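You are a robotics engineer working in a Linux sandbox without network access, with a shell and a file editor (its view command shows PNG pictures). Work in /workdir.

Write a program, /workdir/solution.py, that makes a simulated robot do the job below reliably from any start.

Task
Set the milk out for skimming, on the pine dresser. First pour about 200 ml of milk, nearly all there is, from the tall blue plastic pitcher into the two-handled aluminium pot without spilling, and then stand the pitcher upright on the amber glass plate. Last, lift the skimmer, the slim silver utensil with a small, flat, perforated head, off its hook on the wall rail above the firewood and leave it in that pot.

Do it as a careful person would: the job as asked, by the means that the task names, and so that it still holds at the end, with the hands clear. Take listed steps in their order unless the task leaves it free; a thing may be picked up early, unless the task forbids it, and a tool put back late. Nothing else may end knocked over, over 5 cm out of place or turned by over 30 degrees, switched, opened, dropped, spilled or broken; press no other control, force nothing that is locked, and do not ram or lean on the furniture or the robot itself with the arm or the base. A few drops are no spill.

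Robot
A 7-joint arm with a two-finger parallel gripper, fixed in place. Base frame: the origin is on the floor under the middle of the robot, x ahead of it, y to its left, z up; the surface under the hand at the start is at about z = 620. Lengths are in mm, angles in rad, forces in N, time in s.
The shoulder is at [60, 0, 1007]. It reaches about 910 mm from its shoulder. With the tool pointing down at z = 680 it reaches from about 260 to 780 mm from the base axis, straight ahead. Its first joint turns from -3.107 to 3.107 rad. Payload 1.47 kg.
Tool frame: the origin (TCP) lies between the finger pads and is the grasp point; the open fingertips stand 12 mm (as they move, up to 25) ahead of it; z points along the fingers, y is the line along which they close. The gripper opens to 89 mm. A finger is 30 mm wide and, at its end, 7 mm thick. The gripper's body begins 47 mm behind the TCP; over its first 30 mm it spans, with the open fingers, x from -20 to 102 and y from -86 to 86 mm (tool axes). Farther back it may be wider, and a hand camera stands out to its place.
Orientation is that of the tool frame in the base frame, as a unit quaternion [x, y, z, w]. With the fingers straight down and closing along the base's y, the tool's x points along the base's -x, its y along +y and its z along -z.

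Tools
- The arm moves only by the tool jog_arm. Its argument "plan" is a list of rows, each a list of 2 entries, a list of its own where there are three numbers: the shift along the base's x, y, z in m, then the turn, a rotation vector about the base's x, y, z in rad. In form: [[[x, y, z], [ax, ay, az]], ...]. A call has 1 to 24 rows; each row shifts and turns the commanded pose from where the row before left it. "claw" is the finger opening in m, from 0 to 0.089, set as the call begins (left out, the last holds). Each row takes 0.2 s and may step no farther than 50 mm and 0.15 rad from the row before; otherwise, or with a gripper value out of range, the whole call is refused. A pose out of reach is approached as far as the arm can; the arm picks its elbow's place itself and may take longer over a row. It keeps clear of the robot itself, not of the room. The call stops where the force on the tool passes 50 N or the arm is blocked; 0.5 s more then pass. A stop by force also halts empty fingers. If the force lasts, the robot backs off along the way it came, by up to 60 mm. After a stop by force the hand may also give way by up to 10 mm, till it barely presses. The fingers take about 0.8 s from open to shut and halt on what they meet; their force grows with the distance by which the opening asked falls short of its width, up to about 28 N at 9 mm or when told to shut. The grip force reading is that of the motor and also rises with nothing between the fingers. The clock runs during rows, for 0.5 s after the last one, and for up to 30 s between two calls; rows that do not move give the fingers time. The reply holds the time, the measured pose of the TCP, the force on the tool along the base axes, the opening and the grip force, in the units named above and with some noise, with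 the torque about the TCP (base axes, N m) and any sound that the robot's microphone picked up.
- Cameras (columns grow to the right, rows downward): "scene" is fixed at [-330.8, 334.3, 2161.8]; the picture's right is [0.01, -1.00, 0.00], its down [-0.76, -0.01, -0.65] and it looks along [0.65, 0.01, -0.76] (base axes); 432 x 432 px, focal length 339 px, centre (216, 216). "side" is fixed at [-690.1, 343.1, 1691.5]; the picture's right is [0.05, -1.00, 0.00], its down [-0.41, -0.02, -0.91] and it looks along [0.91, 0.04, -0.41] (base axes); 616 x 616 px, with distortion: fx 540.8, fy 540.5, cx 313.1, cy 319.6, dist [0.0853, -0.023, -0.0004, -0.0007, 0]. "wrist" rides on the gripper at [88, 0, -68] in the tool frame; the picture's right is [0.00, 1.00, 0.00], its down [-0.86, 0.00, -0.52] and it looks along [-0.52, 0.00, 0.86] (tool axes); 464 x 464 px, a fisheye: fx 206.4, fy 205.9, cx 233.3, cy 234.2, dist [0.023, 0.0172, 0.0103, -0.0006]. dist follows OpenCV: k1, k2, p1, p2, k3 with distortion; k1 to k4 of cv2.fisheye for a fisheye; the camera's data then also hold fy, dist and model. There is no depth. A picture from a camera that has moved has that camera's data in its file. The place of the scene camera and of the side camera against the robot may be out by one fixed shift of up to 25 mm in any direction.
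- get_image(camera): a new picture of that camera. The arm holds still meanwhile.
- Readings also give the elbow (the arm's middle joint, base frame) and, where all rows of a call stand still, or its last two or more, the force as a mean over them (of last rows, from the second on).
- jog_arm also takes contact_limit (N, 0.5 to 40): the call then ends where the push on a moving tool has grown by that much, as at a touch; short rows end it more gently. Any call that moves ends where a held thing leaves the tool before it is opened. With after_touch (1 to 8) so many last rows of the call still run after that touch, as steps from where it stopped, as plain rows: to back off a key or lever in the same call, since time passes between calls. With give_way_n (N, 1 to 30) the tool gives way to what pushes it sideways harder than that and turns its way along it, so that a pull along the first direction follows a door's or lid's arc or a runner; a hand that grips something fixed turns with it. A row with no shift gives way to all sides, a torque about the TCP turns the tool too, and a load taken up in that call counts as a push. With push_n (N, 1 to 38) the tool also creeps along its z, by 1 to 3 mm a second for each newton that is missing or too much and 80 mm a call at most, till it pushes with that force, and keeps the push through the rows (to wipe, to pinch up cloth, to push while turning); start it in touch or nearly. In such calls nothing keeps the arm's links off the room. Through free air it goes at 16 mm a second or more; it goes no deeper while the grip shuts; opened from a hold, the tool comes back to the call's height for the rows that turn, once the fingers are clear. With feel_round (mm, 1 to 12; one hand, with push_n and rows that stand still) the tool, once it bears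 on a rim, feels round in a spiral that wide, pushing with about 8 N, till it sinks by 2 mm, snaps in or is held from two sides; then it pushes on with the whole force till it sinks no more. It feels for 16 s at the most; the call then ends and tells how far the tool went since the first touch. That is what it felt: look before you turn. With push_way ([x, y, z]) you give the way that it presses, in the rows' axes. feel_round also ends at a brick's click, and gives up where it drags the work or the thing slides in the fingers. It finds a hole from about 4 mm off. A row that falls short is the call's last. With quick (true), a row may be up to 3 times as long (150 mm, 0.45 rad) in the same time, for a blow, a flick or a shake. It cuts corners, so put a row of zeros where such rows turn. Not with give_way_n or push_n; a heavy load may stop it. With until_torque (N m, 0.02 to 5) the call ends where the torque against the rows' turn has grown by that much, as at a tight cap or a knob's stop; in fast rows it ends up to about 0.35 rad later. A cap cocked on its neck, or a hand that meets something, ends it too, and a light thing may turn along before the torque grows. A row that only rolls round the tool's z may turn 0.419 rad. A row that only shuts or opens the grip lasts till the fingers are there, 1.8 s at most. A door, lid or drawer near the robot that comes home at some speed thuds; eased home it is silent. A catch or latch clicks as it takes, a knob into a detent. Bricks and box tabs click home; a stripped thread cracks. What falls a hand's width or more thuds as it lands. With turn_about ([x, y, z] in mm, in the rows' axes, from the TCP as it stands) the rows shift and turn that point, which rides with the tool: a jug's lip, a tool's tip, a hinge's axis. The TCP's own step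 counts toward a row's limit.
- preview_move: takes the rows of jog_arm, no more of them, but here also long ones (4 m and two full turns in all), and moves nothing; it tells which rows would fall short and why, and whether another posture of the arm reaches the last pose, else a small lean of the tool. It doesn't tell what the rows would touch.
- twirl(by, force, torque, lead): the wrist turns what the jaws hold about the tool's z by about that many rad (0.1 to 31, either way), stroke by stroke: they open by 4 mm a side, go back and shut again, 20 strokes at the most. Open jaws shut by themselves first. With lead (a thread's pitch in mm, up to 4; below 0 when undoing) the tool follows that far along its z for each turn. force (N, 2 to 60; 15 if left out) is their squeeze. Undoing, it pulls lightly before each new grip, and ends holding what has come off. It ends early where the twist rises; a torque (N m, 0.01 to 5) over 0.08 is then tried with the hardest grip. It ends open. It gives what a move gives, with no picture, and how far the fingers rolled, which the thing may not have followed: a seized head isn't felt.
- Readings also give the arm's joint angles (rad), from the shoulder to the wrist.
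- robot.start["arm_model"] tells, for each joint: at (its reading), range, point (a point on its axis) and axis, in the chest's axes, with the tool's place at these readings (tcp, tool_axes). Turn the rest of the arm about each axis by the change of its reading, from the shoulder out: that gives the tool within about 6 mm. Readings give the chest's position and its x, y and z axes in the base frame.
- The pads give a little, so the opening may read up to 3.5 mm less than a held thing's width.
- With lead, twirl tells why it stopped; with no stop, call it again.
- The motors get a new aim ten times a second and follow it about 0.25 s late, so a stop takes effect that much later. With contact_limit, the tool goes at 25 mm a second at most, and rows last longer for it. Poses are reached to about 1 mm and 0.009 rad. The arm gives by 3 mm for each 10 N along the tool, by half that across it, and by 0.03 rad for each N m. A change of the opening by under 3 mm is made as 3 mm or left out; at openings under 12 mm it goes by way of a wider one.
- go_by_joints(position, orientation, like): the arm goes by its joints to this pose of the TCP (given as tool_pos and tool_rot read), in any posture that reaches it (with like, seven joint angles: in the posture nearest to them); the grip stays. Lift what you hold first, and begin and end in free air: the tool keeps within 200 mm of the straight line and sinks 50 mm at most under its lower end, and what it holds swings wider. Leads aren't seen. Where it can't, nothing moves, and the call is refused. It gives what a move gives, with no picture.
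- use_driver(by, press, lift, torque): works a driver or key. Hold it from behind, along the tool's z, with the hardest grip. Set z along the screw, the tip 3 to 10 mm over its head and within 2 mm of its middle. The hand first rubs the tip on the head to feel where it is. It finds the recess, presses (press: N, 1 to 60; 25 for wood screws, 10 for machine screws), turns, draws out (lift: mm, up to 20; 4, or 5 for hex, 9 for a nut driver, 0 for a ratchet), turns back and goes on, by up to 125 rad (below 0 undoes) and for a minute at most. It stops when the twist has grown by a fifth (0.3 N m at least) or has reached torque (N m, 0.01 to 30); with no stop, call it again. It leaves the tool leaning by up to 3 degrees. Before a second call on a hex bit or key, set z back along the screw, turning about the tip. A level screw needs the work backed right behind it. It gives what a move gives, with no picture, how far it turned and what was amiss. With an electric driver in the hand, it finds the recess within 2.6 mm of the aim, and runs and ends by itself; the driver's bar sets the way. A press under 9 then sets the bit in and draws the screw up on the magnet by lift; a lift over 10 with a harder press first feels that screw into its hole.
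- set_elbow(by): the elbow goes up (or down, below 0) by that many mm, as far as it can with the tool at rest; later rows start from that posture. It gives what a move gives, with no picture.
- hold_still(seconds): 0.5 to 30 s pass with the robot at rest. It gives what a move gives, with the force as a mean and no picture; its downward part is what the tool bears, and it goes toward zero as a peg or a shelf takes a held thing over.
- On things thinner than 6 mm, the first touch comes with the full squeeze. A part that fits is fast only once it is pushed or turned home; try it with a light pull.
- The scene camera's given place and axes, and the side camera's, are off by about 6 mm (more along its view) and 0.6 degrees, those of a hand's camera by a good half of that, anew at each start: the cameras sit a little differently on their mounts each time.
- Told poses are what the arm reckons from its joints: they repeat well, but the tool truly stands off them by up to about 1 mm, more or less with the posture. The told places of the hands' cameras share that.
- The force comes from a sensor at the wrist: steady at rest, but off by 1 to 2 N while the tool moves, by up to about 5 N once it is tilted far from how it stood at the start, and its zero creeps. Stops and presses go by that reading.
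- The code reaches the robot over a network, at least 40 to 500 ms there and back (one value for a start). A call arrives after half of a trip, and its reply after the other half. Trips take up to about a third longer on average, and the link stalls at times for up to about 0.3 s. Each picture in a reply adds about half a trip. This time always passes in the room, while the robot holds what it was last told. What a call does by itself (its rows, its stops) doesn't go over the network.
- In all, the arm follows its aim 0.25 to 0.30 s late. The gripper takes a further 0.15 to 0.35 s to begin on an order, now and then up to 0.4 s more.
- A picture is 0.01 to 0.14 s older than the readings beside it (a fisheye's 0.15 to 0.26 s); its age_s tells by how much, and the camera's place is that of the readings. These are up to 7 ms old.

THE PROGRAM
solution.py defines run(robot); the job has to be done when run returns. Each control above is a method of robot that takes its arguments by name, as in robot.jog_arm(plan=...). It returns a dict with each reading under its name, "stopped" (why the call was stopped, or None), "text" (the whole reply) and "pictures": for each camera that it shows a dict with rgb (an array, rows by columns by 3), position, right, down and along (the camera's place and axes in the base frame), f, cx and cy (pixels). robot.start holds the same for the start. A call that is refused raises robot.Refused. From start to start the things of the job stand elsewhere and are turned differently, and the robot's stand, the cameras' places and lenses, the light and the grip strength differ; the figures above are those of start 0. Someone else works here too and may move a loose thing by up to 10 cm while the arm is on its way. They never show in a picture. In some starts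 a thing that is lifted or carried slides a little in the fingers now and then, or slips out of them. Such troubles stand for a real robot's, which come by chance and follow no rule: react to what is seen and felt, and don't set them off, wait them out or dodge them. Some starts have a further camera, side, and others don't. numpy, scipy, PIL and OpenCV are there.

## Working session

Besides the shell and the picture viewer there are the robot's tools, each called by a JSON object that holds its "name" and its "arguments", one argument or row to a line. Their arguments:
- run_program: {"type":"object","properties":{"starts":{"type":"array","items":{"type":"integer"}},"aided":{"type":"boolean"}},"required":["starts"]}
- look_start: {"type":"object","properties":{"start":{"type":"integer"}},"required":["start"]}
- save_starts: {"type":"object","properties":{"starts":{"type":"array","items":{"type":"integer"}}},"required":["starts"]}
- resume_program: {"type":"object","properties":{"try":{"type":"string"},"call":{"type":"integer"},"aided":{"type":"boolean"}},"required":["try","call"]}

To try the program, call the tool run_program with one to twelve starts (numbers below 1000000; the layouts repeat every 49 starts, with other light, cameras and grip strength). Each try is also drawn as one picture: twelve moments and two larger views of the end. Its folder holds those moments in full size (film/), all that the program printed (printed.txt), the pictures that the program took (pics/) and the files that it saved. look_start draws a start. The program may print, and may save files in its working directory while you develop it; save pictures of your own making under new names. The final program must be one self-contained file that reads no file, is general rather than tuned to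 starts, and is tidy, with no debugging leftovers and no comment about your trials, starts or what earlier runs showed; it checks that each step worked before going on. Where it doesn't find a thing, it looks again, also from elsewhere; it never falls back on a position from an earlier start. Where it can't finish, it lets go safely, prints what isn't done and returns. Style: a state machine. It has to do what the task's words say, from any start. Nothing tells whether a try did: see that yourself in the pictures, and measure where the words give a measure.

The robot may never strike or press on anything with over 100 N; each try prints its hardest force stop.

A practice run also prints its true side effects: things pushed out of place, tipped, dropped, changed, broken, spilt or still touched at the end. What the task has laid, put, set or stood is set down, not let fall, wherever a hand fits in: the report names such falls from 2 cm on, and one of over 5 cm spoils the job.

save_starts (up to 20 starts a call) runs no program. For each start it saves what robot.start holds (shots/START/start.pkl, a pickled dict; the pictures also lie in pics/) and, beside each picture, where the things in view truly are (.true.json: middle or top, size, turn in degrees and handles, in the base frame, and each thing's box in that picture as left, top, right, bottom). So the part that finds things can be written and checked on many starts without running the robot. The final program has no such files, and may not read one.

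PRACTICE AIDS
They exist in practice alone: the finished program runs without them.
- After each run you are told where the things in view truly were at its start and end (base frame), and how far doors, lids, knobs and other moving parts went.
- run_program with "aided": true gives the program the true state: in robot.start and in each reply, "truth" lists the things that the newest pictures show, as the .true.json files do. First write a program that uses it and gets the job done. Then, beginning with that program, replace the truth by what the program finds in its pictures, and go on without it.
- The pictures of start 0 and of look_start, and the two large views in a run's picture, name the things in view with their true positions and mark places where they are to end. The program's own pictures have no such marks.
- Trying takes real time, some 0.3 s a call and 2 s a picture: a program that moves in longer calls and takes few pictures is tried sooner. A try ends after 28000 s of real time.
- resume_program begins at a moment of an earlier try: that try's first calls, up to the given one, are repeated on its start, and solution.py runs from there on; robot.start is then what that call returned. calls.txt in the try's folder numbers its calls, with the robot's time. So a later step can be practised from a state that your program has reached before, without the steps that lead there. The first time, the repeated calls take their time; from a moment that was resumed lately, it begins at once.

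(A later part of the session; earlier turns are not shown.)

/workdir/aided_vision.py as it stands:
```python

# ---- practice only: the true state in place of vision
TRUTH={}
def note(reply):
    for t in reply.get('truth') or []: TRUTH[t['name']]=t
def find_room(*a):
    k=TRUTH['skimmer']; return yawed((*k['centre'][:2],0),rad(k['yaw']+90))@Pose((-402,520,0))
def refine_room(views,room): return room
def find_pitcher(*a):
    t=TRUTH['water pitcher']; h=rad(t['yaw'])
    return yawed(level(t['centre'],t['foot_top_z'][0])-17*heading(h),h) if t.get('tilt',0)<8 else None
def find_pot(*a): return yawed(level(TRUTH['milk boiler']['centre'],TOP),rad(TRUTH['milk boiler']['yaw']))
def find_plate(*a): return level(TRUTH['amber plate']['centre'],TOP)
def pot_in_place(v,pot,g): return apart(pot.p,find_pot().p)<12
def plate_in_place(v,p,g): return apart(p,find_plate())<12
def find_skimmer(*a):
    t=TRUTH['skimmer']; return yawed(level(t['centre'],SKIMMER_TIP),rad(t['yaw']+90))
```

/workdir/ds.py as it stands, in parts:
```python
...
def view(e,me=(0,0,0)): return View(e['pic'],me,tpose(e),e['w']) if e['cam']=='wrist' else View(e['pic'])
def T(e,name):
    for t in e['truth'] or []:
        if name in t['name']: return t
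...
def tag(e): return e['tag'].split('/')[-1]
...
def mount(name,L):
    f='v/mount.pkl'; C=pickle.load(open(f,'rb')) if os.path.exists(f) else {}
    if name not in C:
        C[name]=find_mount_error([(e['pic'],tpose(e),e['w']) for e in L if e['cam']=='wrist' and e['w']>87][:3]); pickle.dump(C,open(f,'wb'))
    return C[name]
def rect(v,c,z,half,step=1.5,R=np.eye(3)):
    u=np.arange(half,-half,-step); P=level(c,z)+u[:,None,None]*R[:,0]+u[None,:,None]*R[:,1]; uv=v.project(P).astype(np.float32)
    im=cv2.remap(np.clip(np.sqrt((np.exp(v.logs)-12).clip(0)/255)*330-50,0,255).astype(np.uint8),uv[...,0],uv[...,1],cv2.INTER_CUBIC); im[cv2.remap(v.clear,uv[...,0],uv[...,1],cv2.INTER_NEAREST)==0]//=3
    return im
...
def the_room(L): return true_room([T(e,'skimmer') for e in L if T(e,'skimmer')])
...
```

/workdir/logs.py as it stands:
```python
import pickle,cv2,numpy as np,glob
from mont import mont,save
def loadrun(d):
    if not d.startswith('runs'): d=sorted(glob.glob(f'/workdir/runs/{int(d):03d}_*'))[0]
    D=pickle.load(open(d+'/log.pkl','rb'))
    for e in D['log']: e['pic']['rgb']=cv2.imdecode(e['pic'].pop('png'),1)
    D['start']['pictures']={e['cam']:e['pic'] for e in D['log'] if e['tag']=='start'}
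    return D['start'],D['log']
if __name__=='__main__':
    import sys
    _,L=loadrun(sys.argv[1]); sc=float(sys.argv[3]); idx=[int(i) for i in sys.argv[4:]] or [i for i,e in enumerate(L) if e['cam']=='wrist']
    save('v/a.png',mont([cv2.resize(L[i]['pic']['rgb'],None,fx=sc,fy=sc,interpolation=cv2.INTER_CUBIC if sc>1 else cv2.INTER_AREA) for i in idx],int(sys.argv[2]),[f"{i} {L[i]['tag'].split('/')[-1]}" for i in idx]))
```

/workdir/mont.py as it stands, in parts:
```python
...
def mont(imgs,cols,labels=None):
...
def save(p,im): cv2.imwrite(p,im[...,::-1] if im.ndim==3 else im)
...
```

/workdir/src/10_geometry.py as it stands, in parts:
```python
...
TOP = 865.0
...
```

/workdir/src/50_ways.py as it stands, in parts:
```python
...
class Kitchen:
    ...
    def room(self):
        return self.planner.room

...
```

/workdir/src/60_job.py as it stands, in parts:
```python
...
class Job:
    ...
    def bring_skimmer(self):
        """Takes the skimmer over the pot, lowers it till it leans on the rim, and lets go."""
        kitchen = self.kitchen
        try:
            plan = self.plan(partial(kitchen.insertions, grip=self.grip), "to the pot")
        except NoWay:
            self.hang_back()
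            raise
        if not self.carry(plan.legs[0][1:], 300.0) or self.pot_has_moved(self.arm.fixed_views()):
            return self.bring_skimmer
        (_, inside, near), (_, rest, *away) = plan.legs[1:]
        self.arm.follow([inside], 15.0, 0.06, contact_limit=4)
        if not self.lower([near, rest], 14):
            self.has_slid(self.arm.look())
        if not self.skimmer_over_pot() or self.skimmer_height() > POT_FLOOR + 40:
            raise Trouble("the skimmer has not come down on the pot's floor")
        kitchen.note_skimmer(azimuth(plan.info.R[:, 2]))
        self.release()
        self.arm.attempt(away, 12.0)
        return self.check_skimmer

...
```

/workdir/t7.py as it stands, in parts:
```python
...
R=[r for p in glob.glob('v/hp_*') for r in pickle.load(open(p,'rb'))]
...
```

{"name": "run_program", "arguments": {
  "starts": [164,166,169,172,174,176,177,179,180,182,185,187],
  "aided": true
}}

```text
start 164: the program ran to its end; ended at 336 s after 200 calls; force stops 0; side effects: none; picture: runs/020_start164/film.png
truly, at the start (base frame, mm): water pitcher middle [-11.0, 651.0, 935.0], turned -53.0 degrees; milk boiler middle [215.0, 371.0, 930.0], turned 25.0 degrees; amber plate middle [153.0, 747.0, 877.0], turned 135.0 degrees; skimmer middle [817.0, 138.0, 1453.0], turned -45.0 degrees
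truly, at the end (base frame, mm): water pitcher middle [141.0, 725.0, 939.0], turned -105.0 degrees; milk boiler middle [215.0, 370.0, 930.0], turned 25.0 degrees; amber plate middle [153.0, 747.0, 877.0], turned 135.0 degrees; skimmer middle [272.0, 348.0, 994.0], turned 69.0 degrees; enamel mug middle [361.0, 549.0, 1239.0], turned -45.0 degrees; enamel mug middle [244.0, 666.0, 1239.0], turned -46.0 degrees; preserve jar middle [364.0, 547.0, 1575.0], turned -47.0 degrees; preserve jar middle [283.0, 627.0, 1550.0], turned -51.0 degrees
truly, parts that move: dresser top drawer slides from 0 (shut) to 304 (open) mm: 0 at the start, 0 to 0 on the way, 0 at the end
<no side>
of 217 ml, 199 are poured by the tilt and 211 by weight
<('sight_skimmer', 1, 'pot') by [-22.  64.]>
done (about 205 ml poured)
calls 200 pics 54 cpu 62 t 336.3

start 166: the program ran to its end; ended at 437 s after 239 calls; force stops 0; side effects: none; picture: runs/020_start166/film.png
truly, at the start (base frame, mm): water pitcher middle [356.0, 553.0, 935.0], turned 32.0 degrees; milk boiler middle [470.0, 290.0, 930.0], turned 177.0 degrees; amber plate middle [595.0, 539.0, 877.0], turned -100.0 degrees; skimmer middle [676.0, -330.0, 1453.0], turned -90.0 degrees; iron skillet middle [676.0, -130.0, 1454.0], turned -90.0 degrees; enamel mug middle [644.0, 283.0, 1239.0], turned -90.0 degrees
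truly, at the end (base frame, mm): water pitcher middle [578.0, 536.0, 939.0], turned -179.0 degrees; milk boiler middle [470.0, 290.0, 930.0], turned 177.0 degrees; amber plate middle [595.0, 539.0, 877.0], turned -99.0 degrees; skimmer middle [430.0, 337.0, 992.0], turned 43.0 degrees; enamel mug middle [644.0, 283.0, 1239.0], turned -90.0 degrees; enamel mug middle [644.0, 448.0, 1239.0], turned -91.0 degrees; preserve jar middle [644.0, 279.0, 1575.0], turned -92.0 degrees; preserve jar middle [643.0, 393.0, 1550.0], turned -96.0 degrees; enamel mug middle [646.0, 615.0, 1239.0], turned -90.0 degrees; preserve jar middle [644.0, 512.0, 1550.0], turned -102.0 degrees
truly, parts that move: dresser top drawer slides from 0 (shut) to 304 (open) mm: 0 at the start, 0 to 0 on the way, 0 at the end
<no side>
of 230 ml, 199 are poured by the tilt and 222 by weight
<('take_by_handle', 1, 'plate') by [-32. -28.]>
stand_on_plate: the pitcher has met something on its way down
done (about 210 ml poured)
calls 239 pics 65 cpu 49 t 436.8

start 169: the program ran to its end; ended at 443 s after 245 calls; force stops 0; side effects: none; picture: runs/020_start169/film.png
truly, at the start (base frame, mm): water pitcher middle [698.0, 259.0, 935.0], turned -131.0 degrees; milk boiler middle [522.0, 47.0, 930.0], turned -36.0 degrees; amber plate middle [822.0, 86.0, 877.0], turned 140.0 degrees; skimmer middle [315.0, -570.0, 1453.0], turned -135.0 degrees; enamel mug middle [726.0, -114.0, 1239.0], turned -135.0 degrees
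truly, at the end (base frame, mm): water pitcher middle [813.0, 98.0, 939.0], turned 135.0 degrees; milk boiler middle [522.0, 47.0, 930.0], turned -36.0 degrees; amber plate middle [822.0, 86.0, 877.0], turned 140.0 degrees; skimmer middle [551.0, 101.0, 992.0], turned -24.0 degrees; enamel mug middle [726.0, -114.0, 1239.0], turned -135.0 degrees; enamel mug middle [843.0, 3.0, 1239.0], turned -136.0 degrees; preserve jar middle [724.0, -117.0, 1575.0], turned -137.0 degrees; preserve jar middle [804.0, -35.0, 1550.0], turned -141.0 degrees
truly, parts that move: dresser top drawer slides from 0 (shut) to 304 (open) mm: 0 at the start, 0 to 0 on the way, 0 at the end
<('take_by_rim', 1, 'pot') by [42. 66.]>
bring_to_pot: the pot is not where it was
of 219 ml, 190 are poured by the tilt and 171 by weight
of 219 ml, 210 are poured by the tilt and 216 by weight
done (about 213 ml poured)
calls 245 pics 67 cpu 49 t 442.8

start 172: the program ran to its end; ended at 467 s after 309 calls; force stops 0; side effects: none; picture: runs/020_start172/film.png
truly, at the start (base frame, mm): water pitcher middle [399.0, 532.0, 935.0], turned -27.0 degrees; milk boiler middle [389.0, 287.0, 930.0], turned -82.0 degrees; amber plate middle [634.0, 450.0, 877.0], turned 85.0 degrees; skimmer middle [676.0, -430.0, 1453.0], turned -90.0 degrees; enamel mug middle [644.0, 183.0, 1239.0], turned -90.0 degrees; iron skillet middle [676.0, -230.0, 1454.0], turned -90.0 degrees
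truly, at the end (base frame, mm): water pitcher middle [611.0, 451.0, 939.0], turned 165.0 degrees; milk boiler middle [389.0, 287.0, 930.0], turned -82.0 degrees; amber plate middle [634.0, 450.0, 877.0], turned 85.0 degrees; skimmer middle [369.0, 345.0, 992.0], turned 21.0 degrees; enamel mug middle [644.0, 183.0, 1239.0], turned -90.0 degrees; enamel mug middle [644.0, 348.0, 1239.0], turned -91.0 degrees; enamel mug middle [646.0, 515.0, 1239.0], turned -90.0 degrees; preserve jar middle [643.0, 293.0, 1550.0], turned -96.0 degrees; preserve jar middle [644.0, 412.0, 1550.0], turned -102.0 degrees; preserve jar middle [644.0, 179.0, 1575.0], turned -92.0 degrees
truly, parts that move: dresser top drawer slides from 0 (shut) to 304 (open) mm: 0 at the start, 0 to 0 on the way, 0 at the end
the pitcher has slid in the fingers by up to 10 mm
of 239 ml, 186 are poured by the tilt and 167 by weight
of 239 ml, 184 are poured by the tilt and 170 by weight
of 239 ml, 207 are poured by the tilt and 190 by weight
<('take_by_handle', 1, 'plate') by [-55.  12.]>
stand_on_plate: the pitcher has met something on its way down
done (about 199 ml poured)
calls 309 pics 83 cpu 58 t 467.0

start 174: the program ran to its end; ended at 376 s after 195 calls; force stops 0; side effects: none; picture: runs/020_start174/film.png
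truly, at the start (base frame, mm): water pitcher middle [36.0, 437.0, 935.0], turned -135.0 degrees; milk boiler middle [173.0, 374.0, 930.0], turned 45.0 degrees; amber plate middle [141.0, 663.0, 877.0], turned 155.0 degrees; skimmer middle [817.0, 138.0, 1453.0], turned -45.0 degrees
truly, at the end (base frame, mm): water pitcher middle [134.0, 645.0, 939.0], turned -105.0 degrees; milk boiler middle [173.0, 374.0, 930.0], turned 45.0 degrees; amber plate middle [141.0, 663.0, 877.0], turned 155.0 degrees; skimmer middle [130.0, 418.0, 993.0], turned 44.0 degrees; enamel mug middle [361.0, 549.0, 1239.0], turned -45.0 degrees; enamel mug middle [244.0, 666.0, 1239.0], turned -46.0 degrees; preserve jar middle [283.0, 627.0, 1550.0], turned -51.0 degrees; preserve jar middle [364.0, 547.0, 1575.0], turned -47.0 degrees
truly, parts that move: dresser top drawer slides from 0 (shut) to 304 (open) mm: 0 at the start, 0 to 0 on the way, 0 at the end
<no side>
<('take_by_rim', 1, 'pot') by [61. 79.]>
bring_to_pot: no clear way to pour
of 218 ml, 201 are poured by the tilt and 211 by weight
done (about 206 ml poured)
calls 195 pics 51 cpu 71 t 375.7

start 176: the program ran to its end; ended at 359 s after 222 calls; force stops 0; side effects: none; picture: runs/020_start176/film.png
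truly, at the start (base frame, mm): water pitcher middle [387.0, 485.0, 935.0], turned 87.0 degrees; milk boiler middle [525.0, 253.0, 930.0], turned -140.0 degrees; amber plate middle [567.0, 520.0, 877.0], turned 90.0 degrees; skimmer middle [676.0, -380.0, 1453.0], turned -90.0 degrees; iron skillet middle [676.0, -180.0, 1454.0], turned -90.0 degrees; enamel mug middle [644.0, 233.0, 1239.0], turned -90.0 degrees
truly, at the end (base frame, mm): water pitcher middle [549.0, 517.0, 939.0], turned -180.0 degrees; milk boiler middle [525.0, 253.0, 930.0], turned -140.0 degrees; amber plate middle [567.0, 520.0, 877.0], turned 90.0 degrees; skimmer middle [495.0, 307.0, 992.0], turned 27.0 degrees; enamel mug middle [644.0, 233.0, 1239.0], turned -90.0 degrees; enamel mug middle [644.0, 398.0, 1239.0], turned -91.0 degrees; preserve jar middle [643.0, 343.0, 1550.0], turned -96.0 degrees; preserve jar middle [644.0, 229.0, 1575.0], turned -92.0 degrees; enamel mug middle [646.0, 565.0, 1239.0], turned -90.0 degrees; preserve jar middle [644.0, 462.0, 1550.0], turned -102.0 degrees
truly, parts that move: dresser top drawer slides from 0 (shut) to 304 (open) mm: 0 at the start, 0 to 0 on the way, 0 at the end
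<('take_by_rim', 1, 'pot') by [-64.   5.]>
bring_to_pot: the pot is not where it was
of 221 ml, 197 are poured by the tilt and 208 by weight
the skimmer has slid in the fingers by up to 12 mm
done (about 203 ml poured)
calls 222 pics 64 cpu 57 t 358.4

start 177: the program ran to its end; ended at 465 s after 254 calls; force stops 0; side effects: none; picture: runs/020_start177/film.png
truly, at the start (base frame, mm): water pitcher middle [350.0, 445.0, 935.0], turned 165.0 degrees; milk boiler middle [416.0, 200.0, 930.0], turned 81.0 degrees; amber plate middle [633.0, 470.0, 877.0], turned 90.0 degrees; skimmer middle [676.0, -430.0, 1453.0], turned -90.0 degrees; enamel mug middle [644.0, 183.0, 1239.0], turned -90.0 degrees; iron skillet middle [676.0, -230.0, 1454.0], turned -90.0 degrees
truly, at the end (base frame, mm): water pitcher middle [612.0, 471.0, 939.0], turned -180.0 degrees; milk boiler middle [416.0, 200.0, 930.0], turned 81.0 degrees; amber plate middle [633.0, 470.0, 877.0], turned 90.0 degrees; skimmer middle [399.0, 260.0, 992.0], turned 9.0 degrees; enamel mug middle [644.0, 183.0, 1239.0], turned -90.0 degrees; enamel mug middle [644.0, 348.0, 1239.0], turned -91.0 degrees; preserve jar middle [643.0, 293.0, 1550.0], turned -96.0 degrees; preserve jar middle [644.0, 179.0, 1575.0], turned -92.0 degrees; enamel mug middle [646.0, 515.0, 1239.0], turned -90.0 degrees
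truly, parts that move: dresser top drawer slides from 0 (shut) to 304 (open) mm: 0 at the start, 0 to 0 on the way, 0 at the end
<no side>
<('take_by_rim', 1, 'pot') by [71. 43.]>
bring_to_pot: no clear way to pour
of 220 ml, 188 are poured by the tilt and 180 by weight
of 220 ml, 204 are poured by the tilt and 205 by weight
the pitcher has slid in the fingers by up to 43 mm
the pitcher has slid in the fingers by up to 12 mm
done (about 205 ml poured)
calls 254 pics 64 cpu 52 t 464.2

start 179: the program ran to its end; ended at 408 s after 221 calls; force stops 0; side effects: none; picture: runs/020_start179/film.png
truly, at the start (base frame, mm): water pitcher middle [377.0, 416.0, 935.0], turned 0.0 degrees; milk boiler middle [432.0, 179.0, 930.0], turned -34.0 degrees; amber plate middle [616.0, 477.0, 877.0], turned 156.0 degrees; skimmer middle [676.0, -430.0, 1453.0], turned -90.0 degrees; enamel mug middle [644.0, 183.0, 1239.0], turned -90.0 degrees; enamel mug middle [644.0, 348.0, 1239.0], turned -91.0 degrees
truly, at the end (base frame, mm): water pitcher middle [598.0, 481.0, 939.0], turned 180.0 degrees; milk boiler middle [432.0, 179.0, 930.0], turned -34.0 degrees; amber plate middle [616.0, 477.0, 877.0], turned 156.0 degrees; skimmer middle [423.0, 240.0, 992.0], turned 9.0 degrees; enamel mug middle [644.0, 183.0, 1239.0], turned -90.0 degrees; enamel mug middle [644.0, 348.0, 1239.0], turned -91.0 degrees; preserve jar middle [644.0, 179.0, 1575.0], turned -92.0 degrees; preserve jar middle [643.0, 293.0, 1550.0], turned -96.0 degrees; enamel mug middle [646.0, 515.0, 1239.0], turned -90.0 degrees
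truly, parts that move: dresser top drawer slides from 0 (shut) to 304 (open) mm: 0 at the start, 0 to 0 on the way, 0 at the end
<no side>
of 219 ml, 200 are poured by the tilt and 203 by weight
<('sight_pitcher', 2, 'pitcher') by [37. 27.]>
take_by_handle: the pitcher is not seen where it was
take_skimmer: it found no way there; nothing moved
done (about 202 ml poured)
calls 220 pics 58 cpu 51 t 407.8

start 180: the program ran to its end; ended at 378 s after 211 calls; force stops 1, the hardest at 50 N; side effects: none; picture: runs/020_start180/film.png
truly, at the start (base frame, mm): water pitcher middle [332.0, 519.0, 935.0], turned 57.0 degrees; milk boiler middle [365.0, 213.0, 930.0], turned 75.0 degrees; amber plate middle [604.0, 502.0, 877.0], turned 175.0 degrees; skimmer middle [676.0, -430.0, 1453.0], turned -90.0 degrees; enamel mug middle [644.0, 183.0, 1239.0], turned -90.0 degrees; iron skillet middle [676.0, -230.0, 1454.0], turned -90.0 degrees
truly, at the end (base frame, mm): water pitcher middle [580.0, 498.0, 939.0], turned -165.0 degrees; milk boiler middle [365.0, 213.0, 930.0], turned 75.0 degrees; amber plate middle [604.0, 502.0, 877.0], turned 175.0 degrees; skimmer middle [350.0, 273.0, 993.0], turned 14.0 degrees; enamel mug middle [644.0, 183.0, 1239.0], turned -90.0 degrees; enamel mug middle [644.0, 348.0, 1239.0], turned -91.0 degrees; preserve jar middle [643.0, 293.0, 1550.0], turned -96.0 degrees; preserve jar middle [644.0, 179.0, 1575.0], turned -92.0 degrees
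truly, parts that move: dresser top drawer slides from 0 (shut) to 304 (open) mm: 0 at the start, 0 to 0 on the way, 0 at the end
<no side>
of 217 ml, 198 are poured by the tilt and 226 by weight
<('sight_pitcher', 2, 'pitcher') by [57. 72.]>
take_by_handle: the arm was stopped: stopped in row 5: the force on the tool passed its limit at 50 N (the readings are from after the stop); the commanded pose is now the measured one
done (about 212 ml poured)
calls 211 pics 56 cpu 47 t 377.4

start 182: the program ran to its end; ended at 524 s after 248 calls; force stops 0; side effects: none; picture: runs/020_start182/film.png
truly, at the start (base frame, mm): water pitcher middle [-2.0, 489.0, 935.0], turned -133.0 degrees; milk boiler middle [209.0, 366.0, 930.0], turned 67.0 degrees; amber plate middle [145.0, 699.0, 877.0], turned 63.0 degrees; skimmer middle [817.0, 138.0, 1453.0], turned -45.0 degrees
truly, at the end (base frame, mm): water pitcher middle [134.0, 688.0, 939.0], turned -121.0 degrees; milk boiler middle [209.0, 366.0, 930.0], turned 67.0 degrees; amber plate middle [145.0, 699.0, 877.0], turned 63.0 degrees; skimmer middle [176.0, 419.0, 993.0], turned 29.0 degrees; enamel mug middle [361.0, 549.0, 1239.0], turned -45.0 degrees; enamel mug middle [244.0, 666.0, 1239.0], turned -46.0 degrees; preserve jar middle [364.0, 547.0, 1575.0], turned -47.0 degrees; preserve jar middle [283.0, 627.0, 1550.0], turned -51.0 degrees
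truly, parts that move: dresser top drawer slides from 0 (shut) to 304 (open) mm: 0 at the start, 0 to 0 on the way, 0 at the end
<('take_by_rim', 1, 'pot') by [-21.  63.]>
bring_to_pot: the pot is not where it was
of 213 ml, 200 are poured by the tilt and 222 by weight
the pitcher has slid in the fingers by up to 42 mm
stand_on_plate: no clear way to the plate
the skimmer has slid in the fingers by up to 29 mm
done (about 211 ml poured)
calls 248 pics 71 cpu 84 t 523.5

start 185: the program ran to its end; ended at 434 s after 281 calls; force stops 0; side effects: none; picture: runs/020_start185/film.png
truly, at the start (base frame, mm): water pitcher middle [347.0, 554.0, 935.0], turned -176.0 degrees; milk boiler middle [397.0, 331.0, 930.0], turned 4.0 degrees; amber plate middle [574.0, 543.0, 877.0], turned -176.0 degrees; skimmer middle [676.0, -330.0, 1453.0], turned -90.0 degrees; iron skillet middle [676.0, -130.0, 1454.0], turned -90.0 degrees; enamel mug middle [644.0, 283.0, 1239.0], turned -90.0 degrees
truly, at the end (base frame, mm): water pitcher middle [555.0, 550.0, 939.0], turned 165.0 degrees; milk boiler middle [397.0, 331.0, 930.0], turned 4.0 degrees; amber plate middle [574.0, 543.0, 877.0], turned -176.0 degrees; skimmer middle [380.0, 390.0, 992.0], turned 19.0 degrees; enamel mug middle [644.0, 283.0, 1239.0], turned -90.0 degrees; enamel mug middle [644.0, 448.0, 1239.0], turned -91.0 degrees; preserve jar middle [643.0, 393.0, 1550.0], turned -96.0 degrees; preserve jar middle [644.0, 279.0, 1575.0], turned -92.0 degrees; enamel mug middle [646.0, 615.0, 1239.0], turned -90.0 degrees; preserve jar middle [644.0, 512.0, 1550.0], turned -102.0 degrees
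truly, parts that move: dresser top drawer slides from 0 (shut) to 304 (open) mm: 0 at the start, 0 to 0 on the way, 0 at the end
<no side>
<('survey', 1, 'pot') by [-25. -54.]>
take_by_rim: the pot is not where it was
bring_to_pot: no clear way to pour
of 226 ml, 198 are poured by the tilt and 181 by weight
of 226 ml, 207 are poured by the tilt and 201 by weight
the pitcher has slid in the fingers by up to 11 mm
the skimmer has slid in the fingers by up to 16 mm
done (about 204 ml poured)
calls 281 pics 73 cpu 58 t 434.4

start 187: the program ran to its end; ended at 345 s after 198 calls; force stops 0; side effects: none; picture: runs/020_start187/film.png
truly, at the start (base frame, mm): water pitcher middle [374.0, 449.0, 935.0], turned -147.0 degrees; milk boiler middle [469.0, 170.0, 930.0], turned 6.0 degrees; amber plate middle [598.0, 433.0, 877.0], turned 174.0 degrees; skimmer middle [676.0, -430.0, 1453.0], turned -90.0 degrees; enamel mug middle [644.0, 183.0, 1239.0], turned -90.0 degrees; enamel mug middle [644.0, 348.0, 1239.0], turned -91.0 degrees
truly, at the end (base frame, mm): water pitcher middle [580.0, 435.0, 939.0], turned -166.0 degrees; milk boiler middle [469.0, 170.0, 930.0], turned 6.0 degrees; amber plate middle [598.0, 433.0, 877.0], turned 174.0 degrees; skimmer middle [434.0, 119.0, 994.0], turned -38.0 degrees; enamel mug middle [644.0, 183.0, 1239.0], turned -90.0 degrees; enamel mug middle [644.0, 348.0, 1239.0], turned -91.0 degrees; preserve jar middle [644.0, 179.0, 1575.0], turned -92.0 degrees; preserve jar middle [643.0, 293.0, 1550.0], turned -96.0 degrees; enamel mug middle [646.0, 515.0, 1239.0], turned -90.0 degrees; preserve jar middle [644.0, 412.0, 1550.0], turned -102.0 degrees
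truly, parts that move: dresser top drawer slides from 0 (shut) to 304 (open) mm: 0 at the start, 0 to 0 on the way, 0 at the end
<no side>
<('survey', 1, 'pot') by [-13.  50.]>
bring_to_pot: the pot is not where it was
of 215 ml, 200 are poured by the tilt and 238 by weight
done (about 219 ml poured)
calls 198 pics 52 cpu 47 t 344.9
```

```bash
cd /workdir; cat > t8.py <<'E'
from ds import *
ims=[]; lab=[]
for d in sorted(glob.glob('runs/01[89]*')+glob.glob('runs/020*')):
    s,L=loadrun(d); me=mount(d,L); E=[e for e in L if e['cam']=='wrist' and tag(e)=='check_skimmer']
    if not E: continue
    e=E[0]; v=view(e,me); room=the_room(L[:[i for i,x in enumerate(L) if tag(x)=='unhook'][0]-1])
    ims.append(rect(v,np.array(T(e,'boiler')['centre'])+60*room.R[:,1],TOP,200,1.75,room.R)); lab.append(d[6:].replace('_start','/'))
save('v/a.png',mont(ims,7,lab))
E
python t8.py
```

```text
(no output)
```

View /workdir/v/a.png

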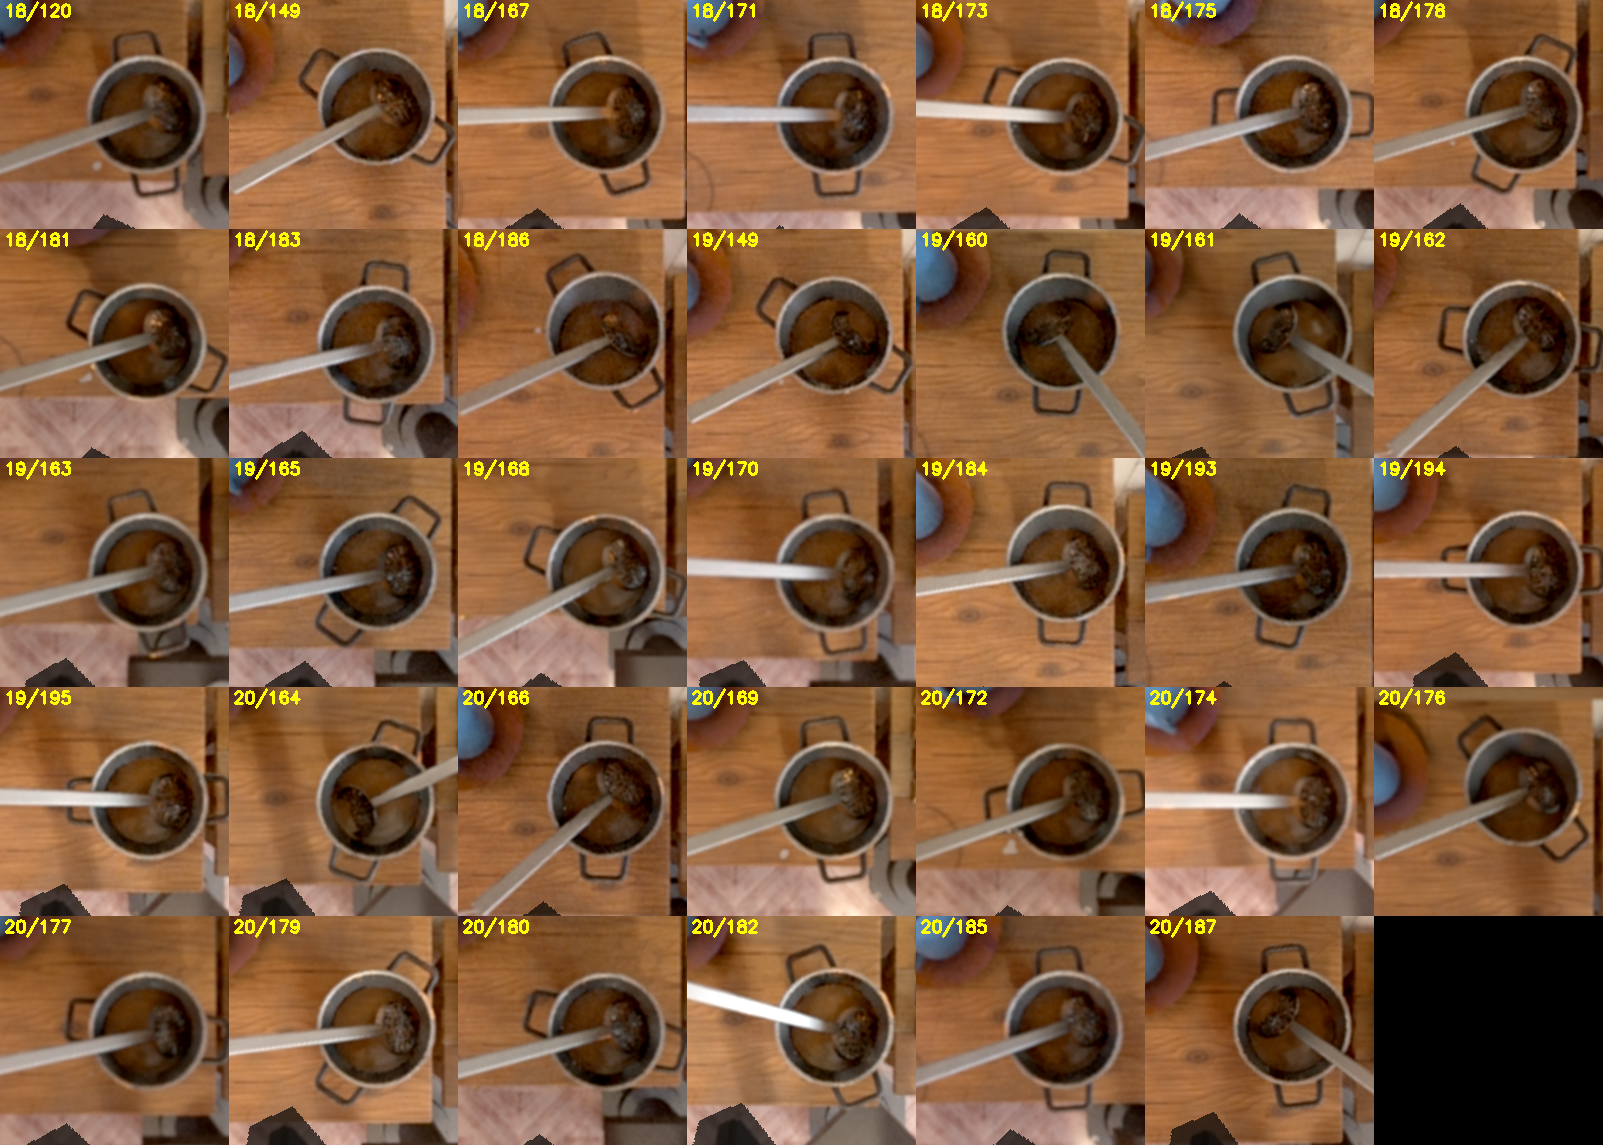

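```bash
cd /workdir && ls && wc -l src/* && cat build.sh && cat src/50_ways.py
```

```text
aided_vision.py
body.py
build.sh
cam.py
dbg_tail.py
ds.py
exp_common.py
exp_tail.py
kin.py
logs.py
lv.py
m1.txt
m2.txt
mock.py
mont.py
move_tail.py
pics
plan_test.py
plan_test2.py
runs
shots
showlog.py
solution.py
src
src_old
src_old2
src_old3
start0
t1.py
t2.py
t3.py
t4.py
t5.py
t6.py
t7.py
t8.py
t9.py
tab.py
tab2.py
tr.sh
v
why.py
xlib.py
  130 src/10_geometry.py
  205 src/20_planner.py
  125 src/30_camera.py
   57 src/31_room.py
  205 src/32_things.py
   95 src/40_arm.py
  237 src/50_ways.py
  483 src/60_job.py
 1537 total
#!/bin/bash
# build.sh aided | debug | final
cd /workdir
case $1 in
 aided) cat src/[123]*.py aided_vision.py src/[456]*.py dbg_tail.py > solution.py;;
 debug) cat src/*.py dbg_tail.py > solution.py;;
 move) cat src/*.py dbg_tail.py move_tail.py > solution.py;;
 final) cat src/*.py > solution.py;;
esac
python -c "import ast;ast.parse(open('/workdir/solution.py').read())" && wc -l solution.py


# ---------------------------------------------------------------- grips and ways

RIM_DEPTH, HANDLE_HOLD, CARRY_HEIGHT, HOVER = 28.0, 93.0, 40.0, 65.0
# By tilt (degrees): how far the lip stays short of the pot's middle, and how high over its rim.
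LIP_PATH = np.array([(0, 140, 50), (30, 108, 55), (45, 78, 57), (60, 32, 57), (75, 27, 47), (90, 22, 33),
                     (110, 15, 33)], float)
# The ring's way off its hook: out from the wall, up, and the skimmer's swing (degrees).
UNHOOK_PATH = ((0, 0, 0), (0, 7, 3), (12, 10.5, 10), (15.5, 13.5, 13), (18.5, 17.5, 14), (20.5, 22, 14), (24, 25, 14),
               (34, 30, 13), (55, 30, 8), (125, 0, 8))
RING = (SKIMMER_RING - SKIMMER_TIP) * UP


def rim_grip(around, side, lean):
    """The tool in the pitcher's frame, pinching its wall from above."""
    radius = PITCHER_R - 3.5 - 4.0 * abs(lean)
    return pointing(radius * heading(around) + (PITCHER_H - RIM_DEPTH) * UP, around + side * np.pi / 2, lean)


def handle_grip(lean):
    """The tool in the pitcher's frame, pinching the upright bar of its handle."""
    return pointing((HANDLE_OUT + 2, 0, HANDLE_HOLD), np.pi, lean)


def is_secure(grip):
    """Whether the pads still lie well on the pitcher's handle or on its wall."""
    if np.linalg.norm(HANDLE_LINE - grip.p, axis=1).min() < 15:
        return True
    return math.hypot(*grip.p[:2]) < PITCHER_R + 12 and grip.p[2] < PITCHER_H - 13


def backed(pose, by):
    return pose.shifted(-by * pose.R[:, 2])


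def drawn_back(pose, by, up):
    """The pose moved back on the level, and up."""
    return pose.shifted(up * UP - by * heading(azimuth(pose.R[:, 2])))


class Pour(namedtuple("Pour", "aim way lip extra")):
    """Tipping the pitcher toward the azimuth way, over the place lip of its rim, into a pot at aim."""

    def pitcher(self, tilt):
        short, over = (np.interp(tilt, LIP_PATH[:, 0], LIP_PATH[:, k]) for k in (1, 2))
        lip = level(self.aim, TOP + POT_H + over + self.extra * np.clip(tilt / 90, 0, 1)) - short * heading(self.way)
        return yawed(lip, self.way, rad(tilt)) @ yawed((-PITCHER_R, 0, -PITCHER_H), -self.lip)

    def path(self, grip, first, last, every):
        tilts = np.linspace(first, last, max(1, math.ceil(abs(last - first) / every)) + 1)
        return [self.pitcher(t) @ grip for t in tilts]


def leaning_skimmer(pot, way, lean, spin, aside):
    """The skimmer's poses over the pot, in it, and on its floor with the bar leaning on the rim toward way."""
    turned = yawed((0, 0, 0), way, lean) @ Pose((0, aside, 0)) @ yawed((0, 0, 0), spin) @ Pose(-SKIMMER_HEAD_R * UP)
    face = abs(turned.R[2, 0])
    height = POT_FLOOR + SKIMMER_HEAD_R * math.sqrt(1 - face ** 2) + 4 * face
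    out = POT_R - 2 - abs(aside) / 5 - 9 / math.cos(lean) - (POT_H - height) * math.tan(lean)
    return [turned.shifted(level(pot, TOP + height + up) + r * heading(way))
            for r, up in ((min(out, 5), POT_H + 30), (min(out, 5), 55), (out, 14), (out, 0))]


class Kitchen:
    """Where things are known to be, and the ways to do each step of the job among them."""

    def __init__(self, model):
        self.model, self.planner = model, Planner(model, Pose())
        self.pitcher = self.pot = self.plate = self.skimmer = None
        self.postures, self.obstacles = [], []

    @property
    def room(self):
        return self.planner.room

    @property
    def ready(self):
        """A pose in the open air over the dresser's corner."""
        return pointing(self.room((30, 80, 1220)), self.toward(30), rad(30))

    def toward(self, degrees):
        """The azimuth that lies this far to the left of the way to the wall."""
        return azimuth(self.room.R[:, 0]) + rad(degrees)

    def rules(self, pitcher=None, **others):
        """Keeping clear of the things on the dresser, among them a pitcher in this pose."""
        drums = list(self.obstacles)
        if self.pot is not None:
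            drums += [Drum(self.pot.p, POT_R - 4, POT_R, TOP, TOP + POT_H)]
            drums += [Drum(self.pot((x, y, 0)), -100, 21, TOP + 98, TOP + POT_H - 6) for x in (-97, 97) for y in (-13, 13)]
        if self.plate is not None:
            drums.append(Drum(self.plate, -100, PLATE_R + 4, TOP, TOP + PLATE_H))
        if pitcher is not None:
            foot = pitcher.p[2]
            drums += [Drum(pitcher.p, -100, PITCHER_R, foot, foot + PITCHER_H),
                      Drum(pitcher((70, 0, 0)), -100, 18, foot + HANDLE_BOTTOM, foot + HANDLE_TOP + 5)]
        return Rules(drums, **others)

    def note_skimmer(self, way):
        """From now on the skimmer's bar leans out of the pot toward this azimuth."""
        self.obstacles += [Drum(self.pot.p + out * heading(way), -100, 32, TOP + out + 25, TOP + out + 95)
                           for out in (70, 120, 170)]

    def carrying(self, grip):
        return self.rules(load=grip.inv()(PITCHER_POINTS))

    def afresh(self, step):
        """A step from the ready pose, with the choice of the arm's posture there."""
        return step._replace(options=[o._replace(posture=q) for q in self.postures for o in step.options])

    def travels(self, start, goals, **others):
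        """To one of these poses, the first ones being preferred."""
        options = [Option(0.3 * i, [path]) for i, goal in enumerate(goals) for path in self.planner.routes(start, goal)]
        return Step(options, [self.rules(self.pitcher, balls=OPEN_HAND_BALLS, **others)])

    def retreats(self, start):
        """Away from whatever lies between the fingers."""
        goals = (backed(start, 70), drawn_back(start, 65, 15), backed(start, 40), start.shifted(70 * UP))
        return Step([Option(3 * i, [[start, goal]]) for i, goal in enumerate(goals)], [self.rules()])

    def rim_grips(self, start, sequel):
        """To take the pitcher by its rim; sequel(start, grip) is what has to be done with it."""
        options = []
        for around, side, lean in itertools.product(range(45, 316, 15), (1, -1), (0, 12, -12, 22, -22)):
            grip = rim_grip(rad(around), side, rad(lean))
            goal = self.pitcher @ grip
            options += [Option((lean / 10) ** 2, [path, [path[-1], goal, goal.shifted(CARRY_HEIGHT * UP)]], grip)
                        for path in turns(start, goal.shifted((HOVER + 5) * UP))]
        return Step(options, [self.rules(self.pitcher, balls=OPEN_HAND_BALLS), self.rules()],
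                    lambda option: sequel(option.legs[1][-1], option.info))

    def righted(self, start, grip):
        """The tool's pose that holds the pitcher upright where it is, at carrying height."""
        pitcher = start @ grip.inv()
        return yawed(level(pitcher.p, TOP + CARRY_HEIGHT), azimuth(pitcher.R[:, 0])) @ grip

    def pours(self, start, grip):
        """To bring the pitcher to the pot and to tip it."""
        here, around, options = self.righted(start, grip), azimuth(grip.p), []
        side = np.sign(grip.R[:, 0] @ heading(around + np.pi / 2))
        for gap, way, (aside, extra) in itertools.product((120, 145, 105, 170), range(-135, -14, 15),
                                                          ((0, 0), (18, 0), (0, 20), (18, 20))):
            lip = around - side * rad(gap)
            if abs(wrap(lip)) > rad(50):
                pour = Pour(self.pot.p - aside * self.room.R[:, 0], self.toward(way), lip, extra)
                tipping = pour.path(grip, 0, 90, 15.0)
                options += [Option(0.06 * (aside + extra), [[start, *path], tipping], pour) for path in turns(here, tipping[0])]
        return Step(options, [self.carrying(grip)] * 2)

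    def set_downs(self, start, grip, for_handle=True):
        """To stand the pitcher on the open dresser: close by, or so that it can go on by its handle."""
        here, bare, places = self.righted(start, grip), self.rules(), []
        held = here @ grip.inv()
        yaws = [self.toward(180 + turn) for turn in (-10, 10, 30, 50, 70)] if for_handle else [azimuth(held.R[:, 0])]
        spots = self.room(corners(range(70, 221, 25), range(70, 461, 26), (TOP,)))
        for spot, yaw in itertools.product([level(held.p, TOP), *spots], yaws):
            free = min(apart(spot, drum.centre) - drum.outer for drum in bare.drums) - PITCHER_R
            if free > 5 and self.room.inv()(spot)[:2].min() > PITCHER_R + 3:
                reach = apart(yawed(spot, yaw)(grip.p), self.model.shoulder)
                places.append(((max(0, 40 - free) / 15) ** 2 + (max(0, reach - 590) / 40) ** 2
                               + apart(spot, held.p) / (200 if for_handle else 30), yawed(spot, yaw)))
        crowding = sum(self.planner.crowding([pitcher @ hold for _, pitcher in places], bare)
                       for hold in [grip] + [handle_grip(rad(48))] * for_handle)
        options = []
        for i in np.argsort(crowding + [cost for cost, _ in places])[:40]:
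            cost, pitcher = places[i]
            goal = pitcher @ grip
            for rise in (0, 70):
                over, there = goal.shifted((CARRY_HEIGHT + rise) * UP), here.shifted(level(pitcher.p - held.p, rise))
                ways = [[start, here, *way] for way in turns(there, over) + turns(here.shifted(rise * UP), over)]
                options += [Option(cost + rise / 15, [way, [over, goal, backed(goal, HOVER + 5)]], pitcher)
                            for way in ways + [[start, over]] * (not for_handle)]
        sequel = (lambda option: self.afresh(self.handle_grips(self.ready, option.info))) if for_handle else None
        return Step(options, [self.carrying(grip), bare], sequel)

    def handle_grips(self, start, pitcher):
        """To take the pitcher by its handle: only a hand that lies that flat fits under the shelf."""
        options = []
        for lean in (48, 40, 32, 58, 68):
            grip = handle_grip(rad(lean))
            goal = pitcher @ grip
            near, lifted = backed(goal, HOVER), level(goal.p, TOP + CARRY_HEIGHT + HANDLE_HOLD)
            options += [Option(abs(lean - 48) / 20, [path + [near], [near, goal, Pose(lifted, goal.R)]], grip)
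                        for path in turns(start, backed(near, 30).shifted(70 * UP))]
        return Step(options, [self.rules(pitcher), self.rules()], lambda option: self.stands(option.legs[1][-1], option.info))

    def stands(self, start, grip):
        """To stand the pitcher on the plate."""
        here, options = self.righted(start, grip), []
        for turn, short in itertools.product(range(-15, 61, 15), (0, 6)):
            goal = yawed(level(self.plate, TOP + PLATE_FLOOR) - short * self.room.R[:, 0], self.toward(180 + turn)) @ grip
            over = goal.shifted((CARRY_HEIGHT - PLATE_FLOOR) * UP)
            options += [Option(short / 4, [[start, here, over], [over, goal, away]])
                        for away in (backed(goal, HOVER), drawn_back(goal, 60, 8))]
        return Step(options, [self.carrying(grip), self.rules()])

    def unhooking(self, grip):
        """The tool's way from the skimmer's place, off its hook and into the open."""
        return [self.skimmer @ yawed(RING + (-out, 0, up), 0, rad(swing)) @ Pose(-RING) @ grip for out, up, swing in UNHOOK_PATH]

    def skimmer_grips(self, start):
        """To take the skimmer by its bar, with its ring in view, off its hook; the pads may turn it as they shut."""
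        options = []
        for height, lean, turn in itertools.product(range(270, 149, -12), range(80, 121, 8), (0, -10, -18)):
            grip = pointing((0, 0, height), 0, rad(lean)) @ Pose((0, 0, -BAR_DEPTH))
            hidden = unit(grip.inv()(RING) - CAMERA_AT) @ CAMERA_ALONG < math.cos(rad(56))
            path = self.unhooking(yawed((0, 0, 0), rad(turn)) @ grip)
            near = backed(path[0], 70)
            options.append(Option(((270 - height) / 50) ** 2 + ((lean - 80) / 20) ** 2 + (turn / 14) ** 2 + 3 * hidden,
                                  [[start, near], [near, *path]], grip))
        return Step(options, [Rules([], balls=OPEN_HAND_BALLS), Rules([], (WALL, SHELVES))],
                    lambda option: self.insertions(option.legs[1][-1], option.info))

    def insertions(self, start, grip):
        """To lean the skimmer in the pot; where the hand comes close to the rim, the last bit is left to the feel."""
        bare = self.rules(self.pitcher)
        loaded = bare._replace(load=grip.inv()(SKIMMER_POINTS))
        costs, paths, options = [], [], []
        for facing, spin, lean, (aside, short) in itertools.product(range(-30, 121, 15), range(-120, 121, 30), (42, 34, 27, 20),
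                                                                    ((0, 0), (15, 0), (0, 14))):
            way = facing - spin
            poses = leaning_skimmer(self.pot.p, self.toward(way), rad(lean), rad(spin), aside * math.sin(rad(way)))
            costs.append(abs(lean - 35) / 12 + 1.5 * abs(math.sin(rad(spin))) + aside / 15 + short / 2)
            paths.append([pose.shifted(short * UP) @ grip for pose in poses])
        crowding = sum(self.planner.crowding([path[k] for path in paths], rules)
                       for k, rules in ((0, loaded), (2, loaded), (3, bare)))
        for i in np.argsort(crowding + costs)[:70]:
            above, inside, near, rest = paths[i]
            away = backed(rest, 55).shifted(10 * UP)
            turned = Rotation.from_rotvec(start.turn_to(above) / 2).as_matrix() @ start.R
            vias = ([], [Pose(self.room((80, -150, (start.p[2] + above.p[2]) / 2 + 20)), turned)],
                    [pointing(self.room((170, -330, 1330)), self.toward(-15), rad(65))])
            options += [Option(costs[i], [[start, *via, above.shifted(20 * UP), above], [above, inside, near],
                                          [near, rest, away, drawn_back(away, 115, 50)]], rest @ grip.inv())
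                        for via in vias]
        return Step(options, [loaded, loaded, bare])
```

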